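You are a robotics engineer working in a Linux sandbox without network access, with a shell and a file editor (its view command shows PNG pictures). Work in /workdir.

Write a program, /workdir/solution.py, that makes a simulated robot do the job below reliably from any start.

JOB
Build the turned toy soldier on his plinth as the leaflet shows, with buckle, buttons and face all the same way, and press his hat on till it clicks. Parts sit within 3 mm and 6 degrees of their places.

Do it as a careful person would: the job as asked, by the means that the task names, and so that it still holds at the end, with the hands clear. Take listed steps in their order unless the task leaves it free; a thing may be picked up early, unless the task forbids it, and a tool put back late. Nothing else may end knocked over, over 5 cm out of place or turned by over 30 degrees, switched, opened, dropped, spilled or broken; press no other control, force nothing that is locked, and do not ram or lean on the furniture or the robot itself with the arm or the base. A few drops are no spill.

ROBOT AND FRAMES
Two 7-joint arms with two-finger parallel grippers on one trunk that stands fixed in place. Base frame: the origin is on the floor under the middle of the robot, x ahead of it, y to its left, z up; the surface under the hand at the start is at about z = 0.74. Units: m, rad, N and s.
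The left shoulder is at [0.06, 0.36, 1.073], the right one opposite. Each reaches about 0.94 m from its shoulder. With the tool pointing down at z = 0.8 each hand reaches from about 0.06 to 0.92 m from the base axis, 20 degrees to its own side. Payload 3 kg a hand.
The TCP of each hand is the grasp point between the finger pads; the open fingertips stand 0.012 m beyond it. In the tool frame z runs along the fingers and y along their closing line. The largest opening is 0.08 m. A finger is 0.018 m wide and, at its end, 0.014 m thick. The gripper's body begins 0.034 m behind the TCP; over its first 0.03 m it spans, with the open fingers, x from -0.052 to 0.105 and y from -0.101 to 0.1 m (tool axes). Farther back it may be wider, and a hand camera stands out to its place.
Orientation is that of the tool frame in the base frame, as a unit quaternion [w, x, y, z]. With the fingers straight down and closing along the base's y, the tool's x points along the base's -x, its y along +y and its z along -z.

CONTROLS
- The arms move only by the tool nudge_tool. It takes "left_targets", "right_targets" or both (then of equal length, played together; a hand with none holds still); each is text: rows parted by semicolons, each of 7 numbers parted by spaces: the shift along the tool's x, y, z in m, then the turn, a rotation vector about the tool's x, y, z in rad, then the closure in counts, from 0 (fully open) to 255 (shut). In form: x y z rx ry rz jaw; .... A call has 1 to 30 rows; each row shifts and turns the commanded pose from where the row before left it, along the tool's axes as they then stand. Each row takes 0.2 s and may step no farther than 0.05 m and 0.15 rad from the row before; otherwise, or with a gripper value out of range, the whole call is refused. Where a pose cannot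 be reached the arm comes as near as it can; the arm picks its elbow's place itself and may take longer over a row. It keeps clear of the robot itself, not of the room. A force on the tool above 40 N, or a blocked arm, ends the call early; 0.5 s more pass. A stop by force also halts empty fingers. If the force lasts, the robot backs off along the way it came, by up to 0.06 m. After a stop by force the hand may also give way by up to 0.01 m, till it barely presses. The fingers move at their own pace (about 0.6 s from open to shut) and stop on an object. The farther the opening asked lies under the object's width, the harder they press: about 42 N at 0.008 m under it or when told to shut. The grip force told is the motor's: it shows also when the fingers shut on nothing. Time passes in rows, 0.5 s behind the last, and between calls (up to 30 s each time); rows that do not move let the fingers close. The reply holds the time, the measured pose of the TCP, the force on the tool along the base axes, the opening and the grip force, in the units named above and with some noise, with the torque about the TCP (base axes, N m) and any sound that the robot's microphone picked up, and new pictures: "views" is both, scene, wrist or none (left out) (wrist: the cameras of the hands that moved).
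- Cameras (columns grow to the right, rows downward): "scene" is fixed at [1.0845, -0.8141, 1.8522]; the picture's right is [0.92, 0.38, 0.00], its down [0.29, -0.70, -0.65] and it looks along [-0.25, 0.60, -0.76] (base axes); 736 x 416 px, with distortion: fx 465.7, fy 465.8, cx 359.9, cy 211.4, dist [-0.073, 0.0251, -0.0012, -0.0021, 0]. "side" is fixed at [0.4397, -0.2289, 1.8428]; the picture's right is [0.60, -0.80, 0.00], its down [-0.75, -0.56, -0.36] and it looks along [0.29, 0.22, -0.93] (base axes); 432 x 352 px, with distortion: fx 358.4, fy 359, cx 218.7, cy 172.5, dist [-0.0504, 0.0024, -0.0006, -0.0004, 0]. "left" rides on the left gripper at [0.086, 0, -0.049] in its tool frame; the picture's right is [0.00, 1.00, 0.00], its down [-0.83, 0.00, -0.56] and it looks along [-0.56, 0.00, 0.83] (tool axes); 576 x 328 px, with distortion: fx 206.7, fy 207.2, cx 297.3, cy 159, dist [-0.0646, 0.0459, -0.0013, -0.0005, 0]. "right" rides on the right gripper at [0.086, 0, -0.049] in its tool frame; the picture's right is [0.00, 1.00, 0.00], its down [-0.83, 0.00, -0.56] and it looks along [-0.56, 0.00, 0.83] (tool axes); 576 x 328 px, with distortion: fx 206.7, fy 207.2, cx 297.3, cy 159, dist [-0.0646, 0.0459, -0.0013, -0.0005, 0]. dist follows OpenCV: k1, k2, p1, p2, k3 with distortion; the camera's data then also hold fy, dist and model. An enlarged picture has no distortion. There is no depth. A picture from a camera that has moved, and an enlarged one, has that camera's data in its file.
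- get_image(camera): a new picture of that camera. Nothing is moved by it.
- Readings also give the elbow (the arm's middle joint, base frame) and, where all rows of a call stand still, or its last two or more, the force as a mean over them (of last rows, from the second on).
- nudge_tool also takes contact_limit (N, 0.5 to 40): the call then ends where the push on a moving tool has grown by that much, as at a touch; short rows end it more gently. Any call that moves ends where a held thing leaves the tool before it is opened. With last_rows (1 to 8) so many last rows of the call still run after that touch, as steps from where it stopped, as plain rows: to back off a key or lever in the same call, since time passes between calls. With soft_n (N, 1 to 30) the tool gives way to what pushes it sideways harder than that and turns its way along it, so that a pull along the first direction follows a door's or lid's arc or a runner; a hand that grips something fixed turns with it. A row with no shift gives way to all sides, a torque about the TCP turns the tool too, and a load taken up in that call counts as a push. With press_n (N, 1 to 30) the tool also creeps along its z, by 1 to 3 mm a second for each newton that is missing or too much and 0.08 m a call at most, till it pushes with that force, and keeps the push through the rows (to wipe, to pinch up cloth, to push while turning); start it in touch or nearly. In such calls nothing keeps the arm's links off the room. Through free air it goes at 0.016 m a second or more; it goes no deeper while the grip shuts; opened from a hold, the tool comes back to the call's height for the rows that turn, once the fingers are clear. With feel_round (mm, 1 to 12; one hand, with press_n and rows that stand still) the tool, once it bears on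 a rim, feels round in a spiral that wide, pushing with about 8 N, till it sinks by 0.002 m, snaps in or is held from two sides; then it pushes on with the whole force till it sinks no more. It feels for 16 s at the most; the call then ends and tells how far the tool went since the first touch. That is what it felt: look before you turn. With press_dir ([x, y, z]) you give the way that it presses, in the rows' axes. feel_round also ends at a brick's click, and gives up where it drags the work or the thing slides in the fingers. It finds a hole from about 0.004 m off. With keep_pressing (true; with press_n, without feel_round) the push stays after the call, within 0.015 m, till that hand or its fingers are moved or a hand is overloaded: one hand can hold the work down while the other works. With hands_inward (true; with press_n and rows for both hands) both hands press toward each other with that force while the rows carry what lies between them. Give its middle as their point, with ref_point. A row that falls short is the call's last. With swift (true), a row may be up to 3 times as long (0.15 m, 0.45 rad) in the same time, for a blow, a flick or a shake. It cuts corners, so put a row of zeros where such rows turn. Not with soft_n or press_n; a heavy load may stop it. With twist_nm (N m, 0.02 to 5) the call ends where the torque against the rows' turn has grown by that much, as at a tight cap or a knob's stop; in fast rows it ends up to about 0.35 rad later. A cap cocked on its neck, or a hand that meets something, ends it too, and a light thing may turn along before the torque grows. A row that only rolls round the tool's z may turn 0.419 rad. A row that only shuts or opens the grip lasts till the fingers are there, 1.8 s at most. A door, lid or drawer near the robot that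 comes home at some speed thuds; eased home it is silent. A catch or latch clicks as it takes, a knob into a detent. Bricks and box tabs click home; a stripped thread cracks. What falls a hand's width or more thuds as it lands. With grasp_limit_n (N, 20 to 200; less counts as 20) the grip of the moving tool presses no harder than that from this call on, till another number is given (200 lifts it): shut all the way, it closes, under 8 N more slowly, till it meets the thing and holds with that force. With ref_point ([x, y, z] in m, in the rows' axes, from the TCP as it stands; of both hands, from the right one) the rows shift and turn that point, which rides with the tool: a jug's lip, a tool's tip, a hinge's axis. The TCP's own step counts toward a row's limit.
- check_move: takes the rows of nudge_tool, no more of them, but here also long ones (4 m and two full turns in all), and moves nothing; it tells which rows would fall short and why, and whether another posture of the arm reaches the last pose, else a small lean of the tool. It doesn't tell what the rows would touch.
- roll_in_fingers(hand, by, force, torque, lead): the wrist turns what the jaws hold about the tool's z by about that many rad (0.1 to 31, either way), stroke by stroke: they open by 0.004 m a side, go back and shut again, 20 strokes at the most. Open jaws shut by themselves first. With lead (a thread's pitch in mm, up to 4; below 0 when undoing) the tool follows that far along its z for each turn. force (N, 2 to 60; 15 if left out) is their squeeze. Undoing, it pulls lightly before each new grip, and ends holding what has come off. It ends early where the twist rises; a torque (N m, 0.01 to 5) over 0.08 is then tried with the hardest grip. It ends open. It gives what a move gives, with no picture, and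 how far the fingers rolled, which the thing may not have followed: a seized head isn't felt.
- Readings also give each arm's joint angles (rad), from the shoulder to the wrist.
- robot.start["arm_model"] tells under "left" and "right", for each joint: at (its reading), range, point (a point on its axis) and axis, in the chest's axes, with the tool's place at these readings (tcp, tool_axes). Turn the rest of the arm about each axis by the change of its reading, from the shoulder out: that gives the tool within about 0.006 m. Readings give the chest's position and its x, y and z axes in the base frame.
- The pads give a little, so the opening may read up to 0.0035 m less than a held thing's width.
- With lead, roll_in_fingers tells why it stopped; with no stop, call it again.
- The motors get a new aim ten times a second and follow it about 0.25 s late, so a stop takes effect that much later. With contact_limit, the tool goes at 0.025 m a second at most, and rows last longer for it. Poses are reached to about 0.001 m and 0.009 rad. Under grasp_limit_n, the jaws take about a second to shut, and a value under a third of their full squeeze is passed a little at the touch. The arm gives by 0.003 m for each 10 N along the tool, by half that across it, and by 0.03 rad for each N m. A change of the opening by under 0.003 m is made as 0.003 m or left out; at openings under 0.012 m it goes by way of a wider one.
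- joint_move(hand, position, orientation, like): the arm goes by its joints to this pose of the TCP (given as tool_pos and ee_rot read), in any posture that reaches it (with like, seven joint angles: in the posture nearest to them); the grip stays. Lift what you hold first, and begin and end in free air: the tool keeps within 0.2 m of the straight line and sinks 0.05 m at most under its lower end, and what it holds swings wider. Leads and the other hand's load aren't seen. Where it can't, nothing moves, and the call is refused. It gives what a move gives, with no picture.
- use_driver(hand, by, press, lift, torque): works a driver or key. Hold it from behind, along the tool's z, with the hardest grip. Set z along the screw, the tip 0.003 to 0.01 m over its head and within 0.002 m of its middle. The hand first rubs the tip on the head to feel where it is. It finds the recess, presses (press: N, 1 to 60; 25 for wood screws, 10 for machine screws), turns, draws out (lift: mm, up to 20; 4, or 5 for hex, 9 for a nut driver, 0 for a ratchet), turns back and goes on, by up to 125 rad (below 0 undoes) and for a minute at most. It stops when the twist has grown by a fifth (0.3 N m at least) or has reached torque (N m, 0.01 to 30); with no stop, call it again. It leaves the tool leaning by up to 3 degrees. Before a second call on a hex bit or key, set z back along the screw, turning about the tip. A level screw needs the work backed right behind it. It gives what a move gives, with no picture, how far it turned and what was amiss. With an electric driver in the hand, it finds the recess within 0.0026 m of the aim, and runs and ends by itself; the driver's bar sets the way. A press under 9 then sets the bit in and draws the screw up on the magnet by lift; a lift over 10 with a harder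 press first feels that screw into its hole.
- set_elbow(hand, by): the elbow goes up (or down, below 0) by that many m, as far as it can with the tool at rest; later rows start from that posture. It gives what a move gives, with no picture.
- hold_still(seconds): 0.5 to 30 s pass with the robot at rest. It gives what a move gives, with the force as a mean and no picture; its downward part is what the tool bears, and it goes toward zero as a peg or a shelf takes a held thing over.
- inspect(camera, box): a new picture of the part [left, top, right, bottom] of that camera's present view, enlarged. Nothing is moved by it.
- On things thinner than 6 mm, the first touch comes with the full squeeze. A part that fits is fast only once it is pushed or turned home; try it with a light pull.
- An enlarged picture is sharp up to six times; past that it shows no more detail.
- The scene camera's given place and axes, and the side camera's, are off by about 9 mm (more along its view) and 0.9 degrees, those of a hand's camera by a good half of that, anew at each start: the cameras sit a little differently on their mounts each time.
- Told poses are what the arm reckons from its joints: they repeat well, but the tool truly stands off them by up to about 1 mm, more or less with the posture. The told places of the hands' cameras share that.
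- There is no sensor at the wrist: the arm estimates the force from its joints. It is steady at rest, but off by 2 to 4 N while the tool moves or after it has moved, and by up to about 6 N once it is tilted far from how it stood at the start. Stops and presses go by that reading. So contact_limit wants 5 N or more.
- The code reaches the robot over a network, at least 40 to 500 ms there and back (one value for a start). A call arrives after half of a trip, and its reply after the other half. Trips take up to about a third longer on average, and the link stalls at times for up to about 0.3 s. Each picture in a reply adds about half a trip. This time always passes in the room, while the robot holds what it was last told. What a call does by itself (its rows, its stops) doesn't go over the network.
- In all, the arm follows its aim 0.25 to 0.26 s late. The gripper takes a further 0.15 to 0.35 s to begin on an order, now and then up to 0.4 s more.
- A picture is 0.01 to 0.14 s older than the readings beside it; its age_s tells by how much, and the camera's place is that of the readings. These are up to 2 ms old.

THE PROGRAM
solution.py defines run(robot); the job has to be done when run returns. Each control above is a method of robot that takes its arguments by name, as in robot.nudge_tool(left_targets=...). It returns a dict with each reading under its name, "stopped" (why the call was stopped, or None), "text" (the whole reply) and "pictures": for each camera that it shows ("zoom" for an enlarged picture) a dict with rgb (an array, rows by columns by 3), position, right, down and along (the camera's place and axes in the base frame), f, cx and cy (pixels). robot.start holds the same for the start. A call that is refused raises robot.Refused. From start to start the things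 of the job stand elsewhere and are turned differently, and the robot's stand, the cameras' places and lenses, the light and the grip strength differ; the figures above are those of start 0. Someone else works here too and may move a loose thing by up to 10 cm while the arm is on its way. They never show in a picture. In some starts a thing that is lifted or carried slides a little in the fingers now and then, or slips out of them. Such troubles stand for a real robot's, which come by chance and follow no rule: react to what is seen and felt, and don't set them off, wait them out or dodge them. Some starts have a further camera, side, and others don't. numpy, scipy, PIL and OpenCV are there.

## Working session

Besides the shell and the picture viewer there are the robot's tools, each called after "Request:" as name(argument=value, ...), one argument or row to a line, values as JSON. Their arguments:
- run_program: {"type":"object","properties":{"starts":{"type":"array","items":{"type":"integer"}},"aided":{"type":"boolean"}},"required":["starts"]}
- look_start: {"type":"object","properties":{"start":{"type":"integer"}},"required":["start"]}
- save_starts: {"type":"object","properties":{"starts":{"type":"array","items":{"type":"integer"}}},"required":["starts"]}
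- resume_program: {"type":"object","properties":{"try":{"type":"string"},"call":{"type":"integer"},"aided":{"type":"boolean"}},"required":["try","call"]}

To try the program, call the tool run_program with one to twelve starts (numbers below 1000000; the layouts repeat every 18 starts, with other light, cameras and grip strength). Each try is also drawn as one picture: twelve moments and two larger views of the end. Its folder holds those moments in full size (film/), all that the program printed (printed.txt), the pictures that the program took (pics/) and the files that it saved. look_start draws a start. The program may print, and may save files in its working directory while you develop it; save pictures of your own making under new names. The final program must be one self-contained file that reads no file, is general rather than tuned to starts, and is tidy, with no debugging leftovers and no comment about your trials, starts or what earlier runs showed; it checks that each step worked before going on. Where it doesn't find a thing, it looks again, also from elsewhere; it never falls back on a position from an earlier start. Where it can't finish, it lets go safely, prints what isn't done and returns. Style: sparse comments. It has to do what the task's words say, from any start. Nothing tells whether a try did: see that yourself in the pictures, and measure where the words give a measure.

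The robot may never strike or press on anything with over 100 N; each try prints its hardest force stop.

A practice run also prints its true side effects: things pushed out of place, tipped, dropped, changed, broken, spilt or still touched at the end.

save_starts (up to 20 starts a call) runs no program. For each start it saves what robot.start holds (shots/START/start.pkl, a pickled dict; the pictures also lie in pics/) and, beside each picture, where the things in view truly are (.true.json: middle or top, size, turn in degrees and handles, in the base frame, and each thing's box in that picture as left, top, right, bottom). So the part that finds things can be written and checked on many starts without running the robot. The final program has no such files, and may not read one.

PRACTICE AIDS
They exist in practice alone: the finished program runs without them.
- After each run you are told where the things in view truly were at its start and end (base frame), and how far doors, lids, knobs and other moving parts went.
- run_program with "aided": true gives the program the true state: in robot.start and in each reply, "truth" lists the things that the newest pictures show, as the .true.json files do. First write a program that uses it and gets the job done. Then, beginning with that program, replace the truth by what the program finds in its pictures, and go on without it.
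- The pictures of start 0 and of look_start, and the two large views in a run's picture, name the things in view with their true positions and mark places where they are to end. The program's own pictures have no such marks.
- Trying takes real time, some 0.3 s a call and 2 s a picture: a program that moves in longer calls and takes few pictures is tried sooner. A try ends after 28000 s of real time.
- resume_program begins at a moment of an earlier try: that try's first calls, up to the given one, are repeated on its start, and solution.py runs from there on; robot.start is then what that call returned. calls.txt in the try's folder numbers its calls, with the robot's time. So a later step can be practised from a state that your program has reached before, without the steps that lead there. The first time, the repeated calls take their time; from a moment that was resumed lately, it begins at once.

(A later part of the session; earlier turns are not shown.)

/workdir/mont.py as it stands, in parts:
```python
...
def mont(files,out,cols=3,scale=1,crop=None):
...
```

```bash
cd /workdir; cat src/d_kin.py src/e_room.py src/f_hand.py
```

```text
# ---------------------------------------------------------------- the arms' geometry

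class Chain:
    """One arm's joints. All methods take many postures at once."""

    def __init__(self, model, chest):
        self.at = np.array(model["at"])
        self.low, self.high = np.array(model["range"]).T
        self.points = apply(chest, model["point"])
        self.axes = unit(np.array(model["axis"]) @ chest[:3, :3].T)
        self.tool = chest @ pose(model["tcp"], squared(np.array(model["tool_axes"]).T))
        self.shoulder = self.points[0]
        self.skews = np.cross(np.eye(3), self.axes[:, None])

    def forward(self, q):
        """The tool's pose, and each joint's point and axis."""
        turn = q - self.at
        R, p = np.tile(np.eye(3), (len(q), 1, 1)), np.zeros((len(q), 3))
        points, axes = [], []
        for k, K in enumerate(self.skews):
            points.append(p + R @ self.points[k])
            axes.append(R @ self.axes[k])
            s, c = np.sin(turn[:, k, None, None]), np.cos(turn[:, k, None, None])
            R = R @ (np.eye(3) + s * K + (1 - c) * (K @ K))
            p = points[-1] - R @ self.points[k]
        T = np.tile(np.eye(4), (len(q), 1, 1))
        T[:, :3, :3], T[:, :3, 3] = R @ self.tool[:3, :3], p + R @ self.tool[:3, 3]
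        return T, np.stack(points, 1), np.stack(axes, 1)

    def solve(self, targets, q, rounds=30):
        """Postures near q that reach the targets, and whether they do."""
        low, high = self.low + 0.07, self.high - 0.07
        low[3] = ELBOW_STRAIGHTEST
        q = np.clip(q, low, high)
        scale = np.array([1, 1, 1, 0.2, 0.2, 0.2])
        for k in range(rounds + 1):
            T, points, axes = self.forward(q)
            miss = np.c_[targets[..., :3, 3] - T[:, :3, 3],
                         rotvec(targets[..., :3, :3] @ T[:, :3, :3].transpose(0, 2, 1))] * scale
            reached = np.linalg.norm(miss, axis=1) < 0.3 * MM
            if k == rounds or reached.all():
                return q, reached
            J = np.dstack([np.cross(axes, T[:, None, :3, 3] - points), axes]) * scale
            damping = (2e-5 + 0.05 * (miss ** 2).sum(1))[:, None, None] * np.eye(6)
            for _ in range(2):
                step = (J @ np.linalg.solve(J.transpose(0, 2, 1) @ J + damping, miss[..., None]))[..., 0]
                J = J * ~(((q <= low) & (step < 0)) | ((q >= high) & (step > 0)))[..., None]
            q = np.clip(q + np.clip(step, -0.5, 0.5), low, high)
# ---------------------------------------------------------------- what is in the way

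@dataclass(eq=False)
class Thing:
    kind: str
    T: np.ndarray
    score: float = 1.0
    built: bool = False

    @property
    def shape(self):
        return SHAPES[self.kind]

    @property
    def middle(self):
        return apply(self.T, self.shape.middle)


def finger_solids(width):
    w = width / 2 / MM
    return [box((-x, min(s * (w + a), s * (w + b)), z0), (x, max(s * (w + a), s * (w + b)), z1), paint)
            for s in (1, -1)
            for x, a, b, z0, z1, paint in ((9, 0, 14, -9, 12, BLACK), (10, 5, 21, -19, -9, STEEL),
                                           (10.5, 10, 26, -35, -19, STEEL))]


def skin(solids, step):
    """Points all over the surfaces of boxes."""
    out = []
    for s in solids:
        low, high = np.r_[-s.core, s.z[0]], np.r_[s.core, s.z[-1]]
        g = np.stack(np.meshgrid(*(np.linspace(a, b, int((b - a) / step) + 2) for a, b in zip(low, high))), -1)
        g = g.reshape(-1, 3)
        out.append(apply(s.frame, g[((g == low) | (g == high)).any(1)]))
    return np.concatenate(out)


PALM = [box((-21, -102, -60), (21, 102, -34), STEEL), box((-32, -100, -105), (32, 100, -60), STEEL),
        box((-52, -17, -85), (-21, 17, -45), BLACK), box((30, -7, -92), (80, 7, -66), BLACK),
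        Solid([(0.01, -13, BLACK), (0.01, 13, BLACK)], (90, 0, -60), (13, 14), 4, rot_y(-34 * DEG))]
PALM_POINTS = {True: skin(PALM, 0.012), False: skin(PALM, 0.06)}
FINGER_POINTS = {True: skin(finger_solids(1e-6), 0.005), False: skin(finger_solids(1e-6), 1)}


def finger_points(width, dense=True):
    p = FINGER_POINTS[dense]
    return p + np.sign(p[:, 1:2]) * [0, width / 2, 0]


@lru_cache(None)
def fingers_shape(width_mm):
    return Shape(finger_solids(width_mm * MM))


def spread(poses, points):
    return points @ poses[:, :3, :3].transpose(0, 2, 1) + poses[:, None, :3, 3]


class Room:
    def __init__(self):
        self.things = []
        self.wall = 0.49

    def gap(self, points, skip=(), far=0.03):
        """Each point's distance from the nearest obstacle, up to far."""
        p = points.reshape(-1, 3)
        table = np.hypot(np.maximum(TABLE_FRONT - p[:, 0], 0), np.maximum(p[:, 2] - TABLE, 0))
        gap = np.where(table > 0, table, p[:, 2] - TABLE)
        gap = np.minimum(np.minimum(gap, self.wall - p[:, 1]), far)
        for thing in self.things:
            if thing not in skip:
                near = np.flatnonzero(((p - thing.middle) ** 2).sum(1) < (thing.shape.size + far) ** 2)
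                if len(near):
                    d = thing.shape.distance(apply(inv(thing.T), p[near]))
                    gap[near] = np.minimum(gap[near], d - BERTH.get(thing.kind, 0))
        return gap.reshape(points.shape[:-1])

    def arm_gap(self, chain, q):
        T, p, axes = chain.forward(q)
        elbow, wrist, back = p[:, 3], p[:, 5], -T[:, :3, 2]
        balls = [(elbow + s * 0.05 * axes[:, 3], 0.068) for s in (1, -1)]
        balls += [(elbow + s * (wrist - elbow), 0.075) for s in (0.25, 0.5, 0.75)]
        balls += [(wrist + s * 0.065 * axes[:, 5], 0.06) for s in (1, 0, -1)]
        balls += [(T[:, :3, 3] + s * back, r) for s, r in ((0.135, 0.06), (0.2, 0.055), (0.26, 0.055))]
        centres, radii = np.stack([c for c, _ in balls], 1), np.array([r for _, r in balls])
        return (self.gap(centres, far=0.15) - radii).min(1), T
# ---------------------------------------------------------------- one arm, its hand and its camera

class Trouble(Exception):
    """A step did not work out and may be tried anew."""


class Hand:
    def __init__(self, robot, name, room):
        self.robot, self.name, self.room = robot, name, room
        start = robot.start
        self.chain = Chain(start["arm_model"][name], pose(start["chest position"], np.array(start["chest axes"]).T))
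        self.lens = start["pictures"][name]
        self.mount = MOUNT
        self.offset = np.zeros(3)
        self.jaw, self.load, self.heard = 0, None, ""
        self.note(start)
        self.aim = self.tcp
        self.rng = np.random.default_rng(0)

    def note(self, reply):
        w, x, y, z = reply[self.name + "_ee_rot"]
        self.told = pose(reply[self.name + "_tool_pos"], Rotation.from_quat([x, y, z, w]).as_matrix())
        self.q = np.array(reply[self.name + "_joint angles"])
        self.width = reply[self.name + "_width"]
        self.force = np.array(reply[self.name + "_wrist_force"])
        self.reply = reply
        return reply["stopped"]

    @property
    def tcp(self):
        return shifted(self.told, self.offset)

    # ---- straight moves

    def glide(self, *goals, step=0.02, **options):
        """Moves straight through the goals; returns why it was stopped, if it was."""
        rows, at = [], self.aim
        for goal in goals:
            turn = rotvec(at[:3, :3].T @ goal[:3, :3])
            shift = goal[:3, 3] - at[:3, 3]
            n = max(1, int(np.ceil(max(np.linalg.norm(shift) / step, np.linalg.norm(turn) / 0.08))))
            for _ in range(n):
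                rows.append(np.r_[at[:3, :3].T @ shift / n, turn / n])
                at = at @ pose(rows[-1][:3], rot(rows[-1][3:]))
        for k in range(0, len(rows), 30):
            text = "; ".join(" ".join(f"{v:.6f}" for v in row) + f" {self.jaw}" for row in rows[k:k + 30])
            stopped = self.note(self.robot.nudge_tool(**{self.name + "_targets": text}, **options))
            if stopped:
                self.aim = self.tcp
                return stopped
        self.aim = at
        return None

    def open_to(self, width, **options):
        self.jaw = int(np.clip(round(255 * (1 - width / WIDEST)), 0, 255))
        return self.glide(self.aim, **options)

    # ---- moves by the joints

    def postures(self, targets, tries=10):
        """The best clear posture for each target, and its cost (infinite if there is none)."""
        chain, n = self.chain, len(targets)
        seeds = np.tile(self.q, (n, tries, 1))
        seeds[:, 1:] = self.rng.uniform((-0.9, 0, -1.2, 1.0, -2.6, 0, -3.4), (0.9, 1, 1.2, 2.2, 2.6, 1.3, 1.8),
                                        (n, tries - 1, 7))
        seeds[:, 1:4, :6] = (0.3, 0.6, 0.0, 1.6, 0.0, 0.8)
        seeds[:, 1:4, 6] = (0.5, -1.3, -3.0)[:tries - 1]
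        q, reached = chain.solve(np.repeat(targets, tries, 0), seeds.reshape(-1, 7))
        cost = np.full(len(q), np.inf)
        if reached.any():
            cost[reached] = self.posture_cost(q[reached]) + 0.15 * np.abs(q[reached] - self.q).max(1)
        q, cost = q.reshape(n, tries, 7), cost.reshape(n, tries)
        best = cost.argmin(1)
        return q[np.arange(n), best], cost[np.arange(n), best]

    def posture_cost(self, q):
        gap = self.room.arm_gap(self.chain, q)[0]
        room = np.minimum(q - self.chain.low, self.chain.high - q)
        cost = (np.maximum(0.35 - room, 0) ** 2).sum(1) * 12 + 3 * np.maximum(0.95 - q[:, 3], 0) ** 2
        cost += 0.25 * q[:, 2] ** 2 + 0.05 * q[:, 4] ** 2 + 20 * np.maximum(0.05 - gap, 0)
        return np.where(gap > 0.008, cost, np.inf)

    def body(self, width=None, dense=True):
        points = [PALM_POINTS[dense], finger_points(self.width if width is None else width, dense)]
        if self.load:
            points.append(apply(self.load.T, self.load.shape.spots[::5 if dense else 30, :3]))
        return np.concatenate(points)

    def way_gap(self, a, b):
        n = int(np.abs(b - a).max() / 0.04) + 2
        gap, T = self.room.arm_gap(self.chain, np.linspace(a, b, n))
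        if gap.min() < 0 or self.room.gap(spread(T, self.body(dense=False))).min() < 0:
            return -1.0
        gap = np.minimum(gap + 0.01, self.room.gap(spread(T, self.body())).min(1))
        travelled = np.linspace(0, np.abs(b - a).max(), n)
        wanted = np.minimum(gap[0] - 0.002 + 0.05 * travelled, gap[-1] - 0.002 + 0.05 * travelled[::-1])
        return (gap - np.minimum(wanted, 0.022)).min()

    def route(self, goal):
        """Postures to pass through on a clear way to the goal posture."""
        if self.way_gap(self.q, goal) > 0:
            return [goal]
        ends = np.array([self.q, goal])
        frames = self.chain.forward(ends)[0]
        for rise in (0.04, 0.08, 0.14, 0.2, 0.28):
            for back in (0.0, 0.5, 1.0):
                raised = frames.copy()
                inward = unit((self.chain.shoulder - frames[:, :3, 3]) * [1, 1, 0])
                raised[:, :3, 3] += rise * (UP + back * inward)
                (a, b), reached = self.chain.solve(raised, ends)
                for way, possible in (([a], reached[0]), ([b], reached[1]), ([a, b], reached.all())):
                    stops = [self.q, *way, goal]
                    if possible and all(self.way_gap(u, v) > 0 for u, v in zip(stops, stops[1:])):
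                        return stops[1:]
        for _ in range(150):
            via = ends.mean(0) + self.rng.normal(0, 0.4, 7) - (0, 0.4, 0, 0, 0, 0, 0)
            via = np.clip(via, self.chain.low + 0.1, self.chain.high - 0.1)
            if self.way_gap(self.q, via) > 0 and self.way_gap(via, goal) > 0:
                return [via, goal]
        raise Trouble(f"no clear way for the {self.name} arm")

    def travel(self, target, q=None):
        if q is None:
            q, cost = (v[0] for v in self.postures(target[None], 24))
            if np.isinf(cost):
                raise Trouble(f"out of the {self.name} arm's reach")
        stops = []
        for stop in self.route(q):
            last = stops[-1] if stops else self.q
            stops.extend(np.linspace(last, stop, int(np.abs(stop - last).max() / 1.6) + 2)[1:])
        frames = self.chain.forward(np.array(stops))[0]
        frames[-1] = target
        for stop, frame in zip(stops, frames):
            x, y, z, w = Rotation.from_matrix(frame[:3, :3]).as_quat().tolist()
            try:
                reply = self.robot.joint_move(hand=self.name, position=(frame[:3, 3] - self.offset).tolist(),
                                              orientation=[w, x, y, z], like=stop.tolist())
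            except self.robot.Refused as refusal:
                raise Trouble(f"move refused: {refusal}") from None
            stopped = self.note(reply)
            self.aim = self.tcp if stopped else frame
            if stopped:
                raise Trouble(stopped)

    # ---- pictures

    def pixel(self, point):
        """Where a point lies in the camera's whole picture, and how far off it is."""
        x, y, z = apply(inv(self.tcp @ self.mount), point)
        r2 = min((x * x + y * y) / z ** 2, 1.5)
        gain = (1 + self.lens["dist"][0] * r2 + self.lens["dist"][1] * r2 ** 2) * self.lens["f"] / z
        return np.array([self.lens["cx"] + gain * x, self.lens["cy"] + gain * y]), z

    def snap(self, point, radius, skip=()):
        """An enlarged picture of the ball of that radius round the point."""
        centre, depth = self.pixel(point)
        size = np.array(self.lens["rgb"].shape[1::-1])
        zoom = np.clip(size[1] / 2 / (self.lens["f"] * radius / depth), 1, 6)
        half = size / 2 / zoom
        centre = np.clip(centre, half, size - half)
        return self.picture([*(centre - half), *(centre + half)], skip)

    def picture(self, window, skip=()):
        shot = self.robot.inspect(camera=self.name, box=[int(round(v)) for v in window])["pictures"]["zoom"]
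        tool = pose(shot["position"], squared(np.c_[shot["right"], shot["down"], shot["along"]])) @ inv(MOUNT)
        blockers = [(fingers_shape(round(self.width / MM)), tool)]
        blockers += [(t.shape, t.T) for t in self.room.things if t not in skip and t.kind not in FLAT]
        if self.load and self.load not in skip:
            blockers.append((self.load.shape, tool @ self.load.T))
        view = View(shot["rgb"], shot["f"], (shot["cx"], shot["cy"]), tool @ self.mount, blockers)
        view.tool = tool
        return view

    def viewpoint(self, point, distance, yaw, lean, above=0.0):
        """The tool's pose for a look at the point along a line that leans from the vertical."""
        R = rot_z(yaw) @ rot_y(-(lean + above - CAMERA_PITCH)) @ DOWN
        sight = rot_z(yaw) @ [np.sin(lean), 0, -np.cos(lean)]
        return pose(point - distance * sight - R @ self.mount[:3, 3], R)
```

```bash
cd /workdir; cat shapes0.py t1.py mont.py ident0.py; cat tab.py
```

```text
P=dict(
plinth=dict(prof=[(55,0,BROWN),(55,8,BROWN),(52,10,BROWN),(50,15,BROWN),(44,22,BROWN)],peg=[13,4,94,1.5]),
boot=dict(prof=[(10.5,0,BLACK),(11.8,2,BLACK),(11.8,8,BLACK),(10.3,14,BLACK),(10.8,22,GOLD),(12,22.1,GOLD),(12,25,GOLD),(11.2,25.1,BLACK),(11.2,26,BLACK)],m=[5.2]),
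leg=dict(prof=[(9.3,0,WHITE),(10,0.8,WHITE),(11.1,10,WHITE),(11.5,20,WHITE),(10.5,33.2,WHITE),(9.8,34,WHITE)],m=[5.2]),
skirt=dict(prof=[(28,0,GOLD),(28,2.5,RED),(27,10,RED),(23.5,19,RED)],peg=[13,3,39,1],m=[13,4.5]),
belt=dict(prof=[(23.5,0,BLACK),(23.5,9,BLACK)],m=[12,3.4],buckle=[7.5,22,25.5,.5,8.5]),
chest=dict(prof=[(22,0,RED),(23.5,8,RED),(25.5,20,RED),(26,32,RED),(24.5,39,RED),(21,42,RED)],peg=[12,3,50,1]),
yoke=dict(prof=[(14,0,BLUE),(14,10,BLUE)],core=[35],peg=[0,4,23,1.2],m=[12,3.4,37,7]),
arm=dict(prof=[(6,10,WHITE),(6,15,RED),(6,60,RED)],top=[(10.5,60,GOLD),(10.5,69,GOLD),(7,73,GOLD)],ball=[5.5,5.5]),
head=dict(prof=[(15,0,GOLD),(15,3,SKIN),(18,7,SKIN),(19,18,SKIN),(17.5,33,SKIN)],peg=[0,3.5,50,1.2],nose=[20,16,2.6]),
brim=dict(prof=[(25,0,BLACK),(26,1,BLACK),(26,4,BLACK),(25,5,BLACK)],m=[5]),
hat=dict(prof=[(18.5,0,GOLD),(18.5,5,BLUE),(18,5.1,BLUE),(21,33,BLUE),(20,34,BLUE)],m=[4.2]),
plume=dict(prof=[(4,15,WHITE),(7,20,WHITE),(8,26,WHITE),(6.5,33,WHITE),(3.5,37.5,WHITE),(0.5,39,WHITE)],ring=[(5,12,GOLD),(5,15,GOLD)],stem=[(2,0,DOWEL),(2.8,1,DOWEL),(2.8,12,DOWEL)]),
)
def build(n,p):
    S=[Solid(p['prof'],core=(p['core'][0],0) if 'core' in p else (0,0))]; M=[]; H=p['prof'][-1][1]
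    for k in('top','ring','stem'):
        if k in p: S.append(Solid(p[k],sides=32))
    if 'peg' in p:
        d,r,z,c=p['peg']
        for s in((1,-1) if n not in('yoke','head') else (0,)):
            S.append(peg(*((0,s*d) if n=='skirt' else (s*d,0)),r,H,z,c))
    m=p.get('m')
    if n in('boot','leg','brim','hat'): M=[(0,0,H,m[0],1),(0,0,0,m[0],-1)]
    if n=='skirt': M=[(s*m[0],0,H,m[1],1) for s in(1,-1)]
    if n=='belt':
        M=[(0,s*m[0],H,m[1],1) for s in(1,-1)]; a,b,c,d,e=p['buckle']; S.append(box((-a,-c,d),(a,-b,e),GOLD))
    if n=='yoke': M=[(s*m[k],0,H,m[k+1],1) for s in(1,-1) for k in(0,2)]
    if n=='arm': S.append(ball((0,0,p['ball'][0]),p['ball'][1],SKIN))
    if n=='head': S.append(ball((0,-p['nose'][0],p['nose'][1]),p['nose'][2],SKIN))
    return Shape(S,M)
KIND={'dowelled plinth':'plinth','boot':'boot','trouser leg':'leg','coat skirt':'skirt','belt':'belt','buttoned chest':'chest','shoulder yoke':'yoke','arm':'arm','painted head':'head','hat brim':'brim','tall hat':'hat','plume':'plume'}
import pickle
SHAPES={n:build(n,p) for n,p in P.items()}
SHAPES['leaflet']=Shape([Solid([(0.01,-2,WHITE),(0.01,2,WHITE)],(0,0,0),(160,215),4,rot_y(-56*DEG))])
SHAPES['rack']=Shape([box((-140,-140,0),(140,140,37),WOOD)])
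FLAT=('rack',)
def run(robot):
    room=Room(); room.wall=0.6
    H={h:Hand(robot,h,room) for h in('left','right')}
    T=robot.start['truth']; T=T['things'] if isinstance(T,dict) else T
    py=[t for t in T if 'plinth' in t['name']][0]['centre'][1]
    room.things.append(Thing('leaflet',pose([1.02,py,0.873])))
    room.things.append(Thing('rack',pose([0.74,py-0.3,0.74])))
    for t in T:
        if t['name'] in KIND:
            n=KIND[t['name']];R=rot_z(t['yaw']*DEG)@rot_x(t['tilt']*DEG)
            th=Thing(n,pose(np.array(t['centre'])-R@[0,0,SHAPES[n].height/2],R)); th.t=t
            room.things.append(th)
    log=[]
    def keep(h,v,tag,t=None):
        log.append(dict(h=h.name,rgb=v.rgb,f=v.f,c=v.centre,tool=v.tool,told=h.told,w=h.width,tag=tag,t=t,q=h.q))
    for name,sg in(('left',1),('right',-1)):
        H[name].travel(pose([0.4,sg*0.36,1.05],DOWN))
    for name,sg in(('left',1),('right',-1)):
        h=H[name]
        h.travel(h.viewpoint(np.array([0.62,sg*0.15+py,0.74]),0.2,sg*1.0,0.6,-0.45))
        for w in(0.08,0.05,0.025,0):
            h.open_to(w)
            for s in((1,-1) if w>0.04 else(0,)):
                keep(h,h.snap(apply(h.tcp,[0,s*(w/2+0.012),-0.003]),0.022),'finger')
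        h.open_to(0.08)
        for th in room.things[2:]:
            if (th.middle[1]>py-0.05)!=(sg>0) and th.kind!='plinth': continue
            d=0.2 if th.kind in('plinth','yoke') else 0.15
            for lean,yaws in((0.25,(0,1,-1,2,-2,3)),(0.7,(1,.5,0)),(0.8,(-1,-.5,0)),(1.25,(.6,1.2,0,-.6)),(1.25,(-.6,-1.2,0,.6)),(0.9,(2.6,-2.6,2,-2))):
                for yaw in yaws:
                    X=h.viewpoint(th.middle,d,yaw,lean,0.1 if lean<1 else -0.15)
                    if room.gap(apply(X,h.body())).min()<0.012: continue
                    try: h.travel(X)
                    except Trouble as e: print(th.kind,lean,yaw,e); continue
                    keep(h,h.snap(th.middle,th.shape.size*1.05),'part',th.t); break
        h.travel(pose([0.4,sg*0.36,1.05],DOWN))
    pickle.dump(log,open('data.pkl','wb'))
import sys,cv2,numpy as np
def mont(files,out,cols=3,scale=1,crop=None):
    ims=[cv2.imread(f) if isinstance(f,str) else f for f in files]
    if crop: ims=[i[crop[1]:crop[3],crop[0]:crop[2]] for i in ims]
    ims=[cv2.resize(i,None,fx=scale,fy=scale,interpolation=cv2.INTER_CUBIC if scale>1 else cv2.INTER_AREA) for i in ims]
    h=max(i.shape[0] for i in ims); w=max(i.shape[1] for i in ims)
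    rows=(len(ims)+cols-1)//cols
    M=np.zeros((rows*h,cols*w,3),np.uint8)
    for k,i in enumerate(ims):
        M[k//cols*h:k//cols*h+i.shape[0],k%cols*w:k%cols*w+i.shape[1]]=i
    cv2.imwrite(out,M)
if __name__=='__main__':
    mont(sys.argv[4:],sys.argv[1],int(sys.argv[2]),float(sys.argv[3]))
import pickle,sys
for f in('src/a_geom.py','src/c_vision.py','shapes0.py'): exec(open(f).read())
from mont import mont
np.set_printoptions(precision=2,suppress=True,linewidth=170)
L=pickle.load(open('runs/005_start1/close.pkl','rb'))
HE={'right':np.array([2,-2.5,3.5,-9,-8,4.]),'left':np.array([1,1.2,4.4,-4.4,4.5,-16.])}
def campose(c):
    u,_,w=np.linalg.svd(np.stack([c['right'],c['down'],c['along']],1)); return pose(c['position'],u@w)
def delta(x): return pose(x[:3]*MM,rot(x[3:]*MM))
def draw(v,sh,T,sc=2,crop=(108,468)):
    im=cv2.resize(v.rgb[...,::-1],None,fx=sc,fy=sc,interpolation=cv2.INTER_CUBIC)
    p,t,w,_=outline(v,sh,T,300)
    for q,k in zip((v.project(apply(T,p))+.5)*sc-.5,w): cv2.circle(im,tuple((q*16).astype(int)),14,(0,255,0) if k==1 else (255,255,0),-1,cv2.LINE_AA,4)
    return im[:,int(crop[0]*sc):int(crop[1]*sc)]
OBJ=[]
for i in range(0,len(L),3):
    t=L[i]['t'];n=KIND[t['name']];sh=build(n,P[n])
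    R=rot_z(t['yaw']*DEG)
    if n=='arm': R=R@rot_x(-85*DEG)
    if n=='leg' and t['tilt']: R=R@rot_x(90*DEG)
    T=pose(np.array(t['centre'])-R@[0,0,sh.height/2],R)
    vs=[]
    for l in L[i:i+3]:
        c=l['c'];v=View(c['rgb'],c['f'],(c['cx'],c['cy']),campose(c)@delta(HE[l['h']]));v.told=campose(c);v.h=l['h'];vs.append(v)
    OBJ.append(dict(n=n,T=T,vs=vs,t=t))
if __name__=='__main__':
    ims=[draw(v,build(o['n'],P[o['n']]),o['T'],1) for o in OBJ for v in o['vs'][:3:2]]
    mont(ims,'v/a.png',6,0.9)
import json,glob,os
for s in range(18):
    seen={}
    for f in glob.glob(f'shots/{s}/pics/*.true.json'):
        for t in json.load(open(f))['things']:
            seen[(t['name'],tuple(t['centre']))]=t
    print('--- start',s, [os.path.basename(f) for f in glob.glob(f'shots/{s}/pics/*.png')])
    for k in sorted(seen):
        t=seen[k]
        print(f"{t['name']:20s}",t['centre'],t['size'],t['yaw'],t['tilt'],t['foot_top_z'],{a:b for a,b in t.items() if a not in('name','centre','size','yaw','tilt','foot_top_z','box')} or '')
```

```bash
cd /workdir; cat > show1.py <<'E'
import pickle,numpy as np,cv2
from mont import mont
L=pickle.load(open('runs/010_start15/data.pkl','rb'))
for i,l in enumerate(L): print(i,l['h'],l['tag'],round(l['f']),round(l['w'],4),l['t'] and (l['t']['name'],l['t']['centre'],l['t']['yaw'],l['t']['tilt']))
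mont([l['rgb'][...,::-1].copy() for l in L if l['tag']=='finger'],'v/fing.png',3,1)
P=[l['rgb'][:,108:468,::-1].copy() for l in L if l['tag']=='part']
for k in range(0,len(P),24): mont(P[k:k+24],f'v/parts{k//24}.png',6,0.9)
E
python show1.py; cat runs/010_start15/printed.txt | head -30; ls start0/pics
```

```text
0 left finger 622 0.0801 None
1 left finger 622 0.0801 None
2 left finger 621 0.0499 None
3 left finger 621 0.0499 None
4 left finger 621 0.0251 None
5 left finger 621 0.0 None
6 left part 418 0.0801 ('dowelled plinth', [0.719, 0.031, 0.787], 142.0, 0)
7 left part 418 0.0801 ('dowelled plinth', [0.719, 0.031, 0.787], 142.0, 0)
8 left part 418 0.0801 ('dowelled plinth', [0.719, 0.031, 0.787], 142.0, 0)
9 left part 415 0.0801 ('dowelled plinth', [0.719, 0.031, 0.787], 142.0, 0)
10 left part 415 0.0801 ('dowelled plinth', [0.719, 0.031, 0.787], 142.0, 0)
11 left part 418 0.0801 ('dowelled plinth', [0.719, 0.031, 0.787], 142.0, 0)
12 left part 1224 0.0801 ('boot', [0.712, 0.262, 0.762], 133.0, 0)
13 left part 1233 0.0801 ('boot', [0.712, 0.262, 0.762], 133.0, 0)
14 left part 1224 0.0801 ('boot', [0.712, 0.262, 0.762], 133.0, 0)
15 left part 1217 0.0801 ('boot', [0.712, 0.262, 0.762], 133.0, 0)
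16 left part 1217 0.0801 ('boot', [0.712, 0.262, 0.762], 133.0, 0)
17 left part 1224 0.0801 ('boot', [0.712, 0.262, 0.762], 133.0, 0)
18 left part 1173 0.0801 ('trouser leg', [0.662, 0.447, 0.751], -173.0, 90)
19 left part 1180 0.0801 ('trouser leg', [0.662, 0.447, 0.751], -173.0, 90)
20 left part 1180 0.0801 ('trouser leg', [0.662, 0.447, 0.751], -173.0, 90)
21 left part 1169 0.0801 ('trouser leg', [0.662, 0.447, 0.751], -173.0, 90)
22 left part 1156 0.0801 ('trouser leg', [0.662, 0.447, 0.751], -173.0, 90)
23 left part 1180 0.0801 ('trouser leg', [0.662, 0.447, 0.751], -173.0, 90)
24 left part 1224 0.0801 ('boot', [0.645, 0.281, 0.762], -61.0, 0)
25 left part 1233 0.0801 ('boot', [0.645, 0.281, 0.762], -61.0, 0)
26 left part 1224 0.0801 ('boot', [0.645, 0.281, 0.762], -61.0, 0)
27 left part 1220 0.0801 ('boot', [0.645, 0.281, 0.762], -61.0, 0)
28 left part 1220 0.0801 ('boot', [0.645, 0.281, 0.762], -61.0, 0)
29 left part 1233 0.0801 ('boot', [0.645, 0.281, 0.762], -61.0, 0)
30 left part 1180 0.0801 ('trouser leg', [0.792, 0.285, 0.766], -143.0, 0)
31 left part 1180 0.0801 ('trouser leg', [0.792, 0.285, 0.766], -143.0, 0)
32 left part 1180 0.0801 ('trouser leg', [0.792, 0.285, 0.766], -143.0, 0)
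33 left part 1177 0.0801 ('trouser leg', [0.792, 0.285, 0.766], -143.0, 0)
34 left part 1156 0.0801 ('trouser leg', [0.792, 0.285, 0.766], -143.0, 0)
35 left part 1180 0.0801 ('trouser leg', [0.792, 0.285, 0.766], -143.0, 0)
36 left part 670 0.0801 ('coat skirt', [0.753, 0.183, 0.768], 74.0, 0)
37 left part 667 0.0801 ('coat skirt', [0.753, 0.183, 0.768], 74.0, 0)
38 left part 674 0.0801 ('coat skirt', [0.753, 0.183, 0.768], 74.0, 0)
39 left part 665 0.0801 ('coat skirt', [0.753, 0.183, 0.768], 74.0, 0)
40 left part 665 0.0801 ('coat skirt', [0.753, 0.183, 0.768], 74.0, 0)
41 left part 674 0.0801 ('coat skirt', [0.753, 0.183, 0.768], 74.0, 0)
42 left part 883 0.0801 ('belt', [0.74, 0.378, 0.753], 94.0, 0)
43 left part 895 0.0801 ('belt', [0.74, 0.378, 0.753], 94.0, 0)
44 left part 887 0.0801 ('belt', [0.74, 0.378, 0.753], 94.0, 0)
45 left part 878 0.0801 ('belt', [0.74, 0.378, 0.753], 94.0, 0)
46 left part 884 0.0801 ('belt', [0.74, 0.378, 0.753], 94.0, 0)
47 left part 883 0.0801 ('belt', [0.74, 0.378, 0.753], 94.0, 0)
48 left part 695 0.0801 ('buttoned chest', [0.838, 0.184, 0.774], 98.0, 0)
49 left part 687 0.0801 ('buttoned chest', [0.838, 0.184, 0.774], 98.0, 0)
50 left part 688 0.0801 ('buttoned chest', [0.838, 0.184, 0.774], 98.0, 0)
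51 left part 681 0.0801 ('buttoned chest', [0.838, 0.184, 0.774], 98.0, 0)
52 left part 678 0.0801 ('buttoned chest', [0.838, 0.184, 0.774], 98.0, 0)
53 left part 606 0.0801 ('shoulder yoke', [0.616, 0.421, 0.76], 87.0, 10)
54 left part 606 0.0801 ('shoulder yoke', [0.616, 0.421, 0.76], 87.0, 10)
55 left part 604 0.0801 ('shoulder yoke', [0.616, 0.421, 0.76], 87.0, 10)
56 left part 602 0.0801 ('shoulder yoke', [0.616, 0.421, 0.76], 87.0, 10)
57 left part 602 0.0801 ('shoulder yoke', [0.616, 0.421, 0.76], 87.0, 10)
58 left part 610 0.0801 ('shoulder yoke', [0.616, 0.421, 0.76], 87.0, 10)
59 right finger 622 0.0801 None
60 right finger 622 0.0801 None
61 right finger 621 0.0499 None
62 right finger 621 0.0499 None
63 right finger 621 0.0251 None
64 right finger 621 0.0 None
65 right part 420 0.0801 ('dowelled plinth', [0.719, 0.031, 0.787], 142.0, 0)
66 right part 418 0.0801 ('dowelled plinth', [0.719, 0.031, 0.787], 142.0, 0)
67 right part 418 0.0801 ('dowelled plinth', [0.719, 0.031, 0.787], 142.0, 0)
68 right part 413 0.0801 ('dowelled plinth', [0.719, 0.031, 0.787], 142.0, 0)
69 right part 415 0.0801 ('dowelled plinth', [0.719, 0.031, 0.787], 142.0, 0)
70 right part 418 0.0801 ('dowelled plinth', [0.719, 0.031, 0.787], 142.0, 0)
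71 right part 614 0.0801 ('arm', [0.885, -0.352, 0.758], 173.0, 85)
72 right part 617 0.0801 ('arm', [0.885, -0.352, 0.758], 173.0, 85)
73 right part 617 0.0801 ('arm', [0.885, -0.352, 0.758], 173.0, 85)
74 right part 614 0.0801 ('arm', [0.8, -0.173, 0.758], 97.0, 85)
75 right part 616 0.0801 ('arm', [0.8, -0.173, 0.758], 97.0, 85)
76 right part 617 0.0801 ('arm', [0.8, -0.173, 0.758], 97.0, 85)
77 right part 617 0.0801 ('arm', [0.8, -0.173, 0.758], 97.0, 85)
78 right part 764 0.0801 ('painted head', [0.567, -0.116, 0.765], 45.0, 0)
79 right part 760 0.0801 ('painted head', [0.567, -0.116, 0.765], 45.0, 0)
80 right part 764 0.0801 ('painted head', [0.567, -0.116, 0.765], 45.0, 0)
81 right part 756 0.0801 ('painted head', [0.567, -0.116, 0.765], 45.0, 0)
82 right part 756 0.0801 ('painted head', [0.567, -0.116, 0.765], 45.0, 0)
83 right part 769 0.0801 ('painted head', [0.567, -0.116, 0.765], 45.0, 0)
84 right part 883 0.0801 ('hat brim', [0.681, -0.362, 0.759], -92.0, 0)
85 right part 887 0.0801 ('hat brim', [0.681, -0.362, 0.759], -92.0, 0)
86 right part 883 0.0801 ('hat brim', [0.681, -0.362, 0.759], -92.0, 0)
87 right part 878 0.0801 ('hat brim', [0.681, -0.362, 0.759], -92.0, 0)
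88 right part 867 0.0801 ('hat brim', [0.681, -0.362, 0.759], -92.0, 0)
89 right part 871 0.0801 ('hat brim', [0.681, -0.362, 0.759], -92.0, 0)
90 right part 1180 0.0801 ('plume', [0.808, -0.363, 0.768], 107.0, 0)
91 right part 1173 0.0801 ('plume', [0.808, -0.363, 0.768], 107.0, 0)
92 right part 1180 0.0801 ('plume', [0.808, -0.363, 0.768], 107.0, 0)
93 right part 1156 0.0801 ('plume', [0.808, -0.363, 0.768], 107.0, 0)
94 right part 1169 0.0801 ('plume', [0.808, -0.363, 0.768], 107.0, 0)
95 right part 1180 0.0801 ('plume', [0.808, -0.363, 0.768], 107.0, 0)
96 right part 871 0.0801 ('tall hat', [0.754, -0.395, 0.766], -175.0, 0)
97 right part 871 0.0801 ('tall hat', [0.754, -0.395, 0.766], -175.0, 0)
98 right part 871 0.0801 ('tall hat', [0.754, -0.395, 0.766], -175.0, 0)
99 right part 865 0.0801 ('tall hat', [0.754, -0.395, 0.766], -175.0, 0)
100 right part 865 0.0801 ('tall hat', [0.754, -0.395, 0.766], -175.0, 0)
101 right part 873 0.0801 ('tall hat', [0.754, -0.395, 0.766], -175.0, 0)
plinth 0.9 2.6 out of the left arm's reach
plinth 0.9 -2.6 out of the left arm's reach
plinth 0.9 2 out of the left arm's reach
leg 0.25 0 out of the left arm's reach
leg 0.9 2.6 out of the left arm's reach
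leg 0.9 -2.6 out of the left arm's reach
skirt 0.9 2.6 out of the left arm's reach
chest 0.25 0 out of the left arm's reach
chest 0.25 1 out of the left arm's reach
chest 0.25 -1 out of the left arm's reach
chest 0.9 2.6 out of the left arm's reach
chest 0.9 -2.6 out of the left arm's reach
chest 0.9 2 out of the left arm's reach
chest 0.9 -2 out of the left arm's reach
plinth 0.25 0 out of the right arm's reach
plinth 0.25 1 out of the right arm's reach
plinth 0.9 2.6 out of the right arm's reach
plinth 0.9 -2.6 out of the right arm's reach
arm 0.25 0 out of the right arm's reach
arm 0.25 1 out of the right arm's reach
arm 0.25 -1 out of the right arm's reach
arm 0.9 2.6 out of the right arm's reach
arm 0.9 -2.6 out of the right arm's reach
arm 0.9 2 out of the right arm's reach
arm 0.9 -2 out of the right arm's reach
arm 0.25 0 out of the right arm's reach
arm 0.25 1 out of the right arm's reach
arm 0.9 2.6 out of the right arm's reach
arm 0.9 -2.6 out of the right arm's reach
plume 0.25 0 out of the right arm's reach
000_left.json
000_left.png
000_right.json
000_right.png
000_scene.json
000_scene.png
000_side.json
000_side.png
```

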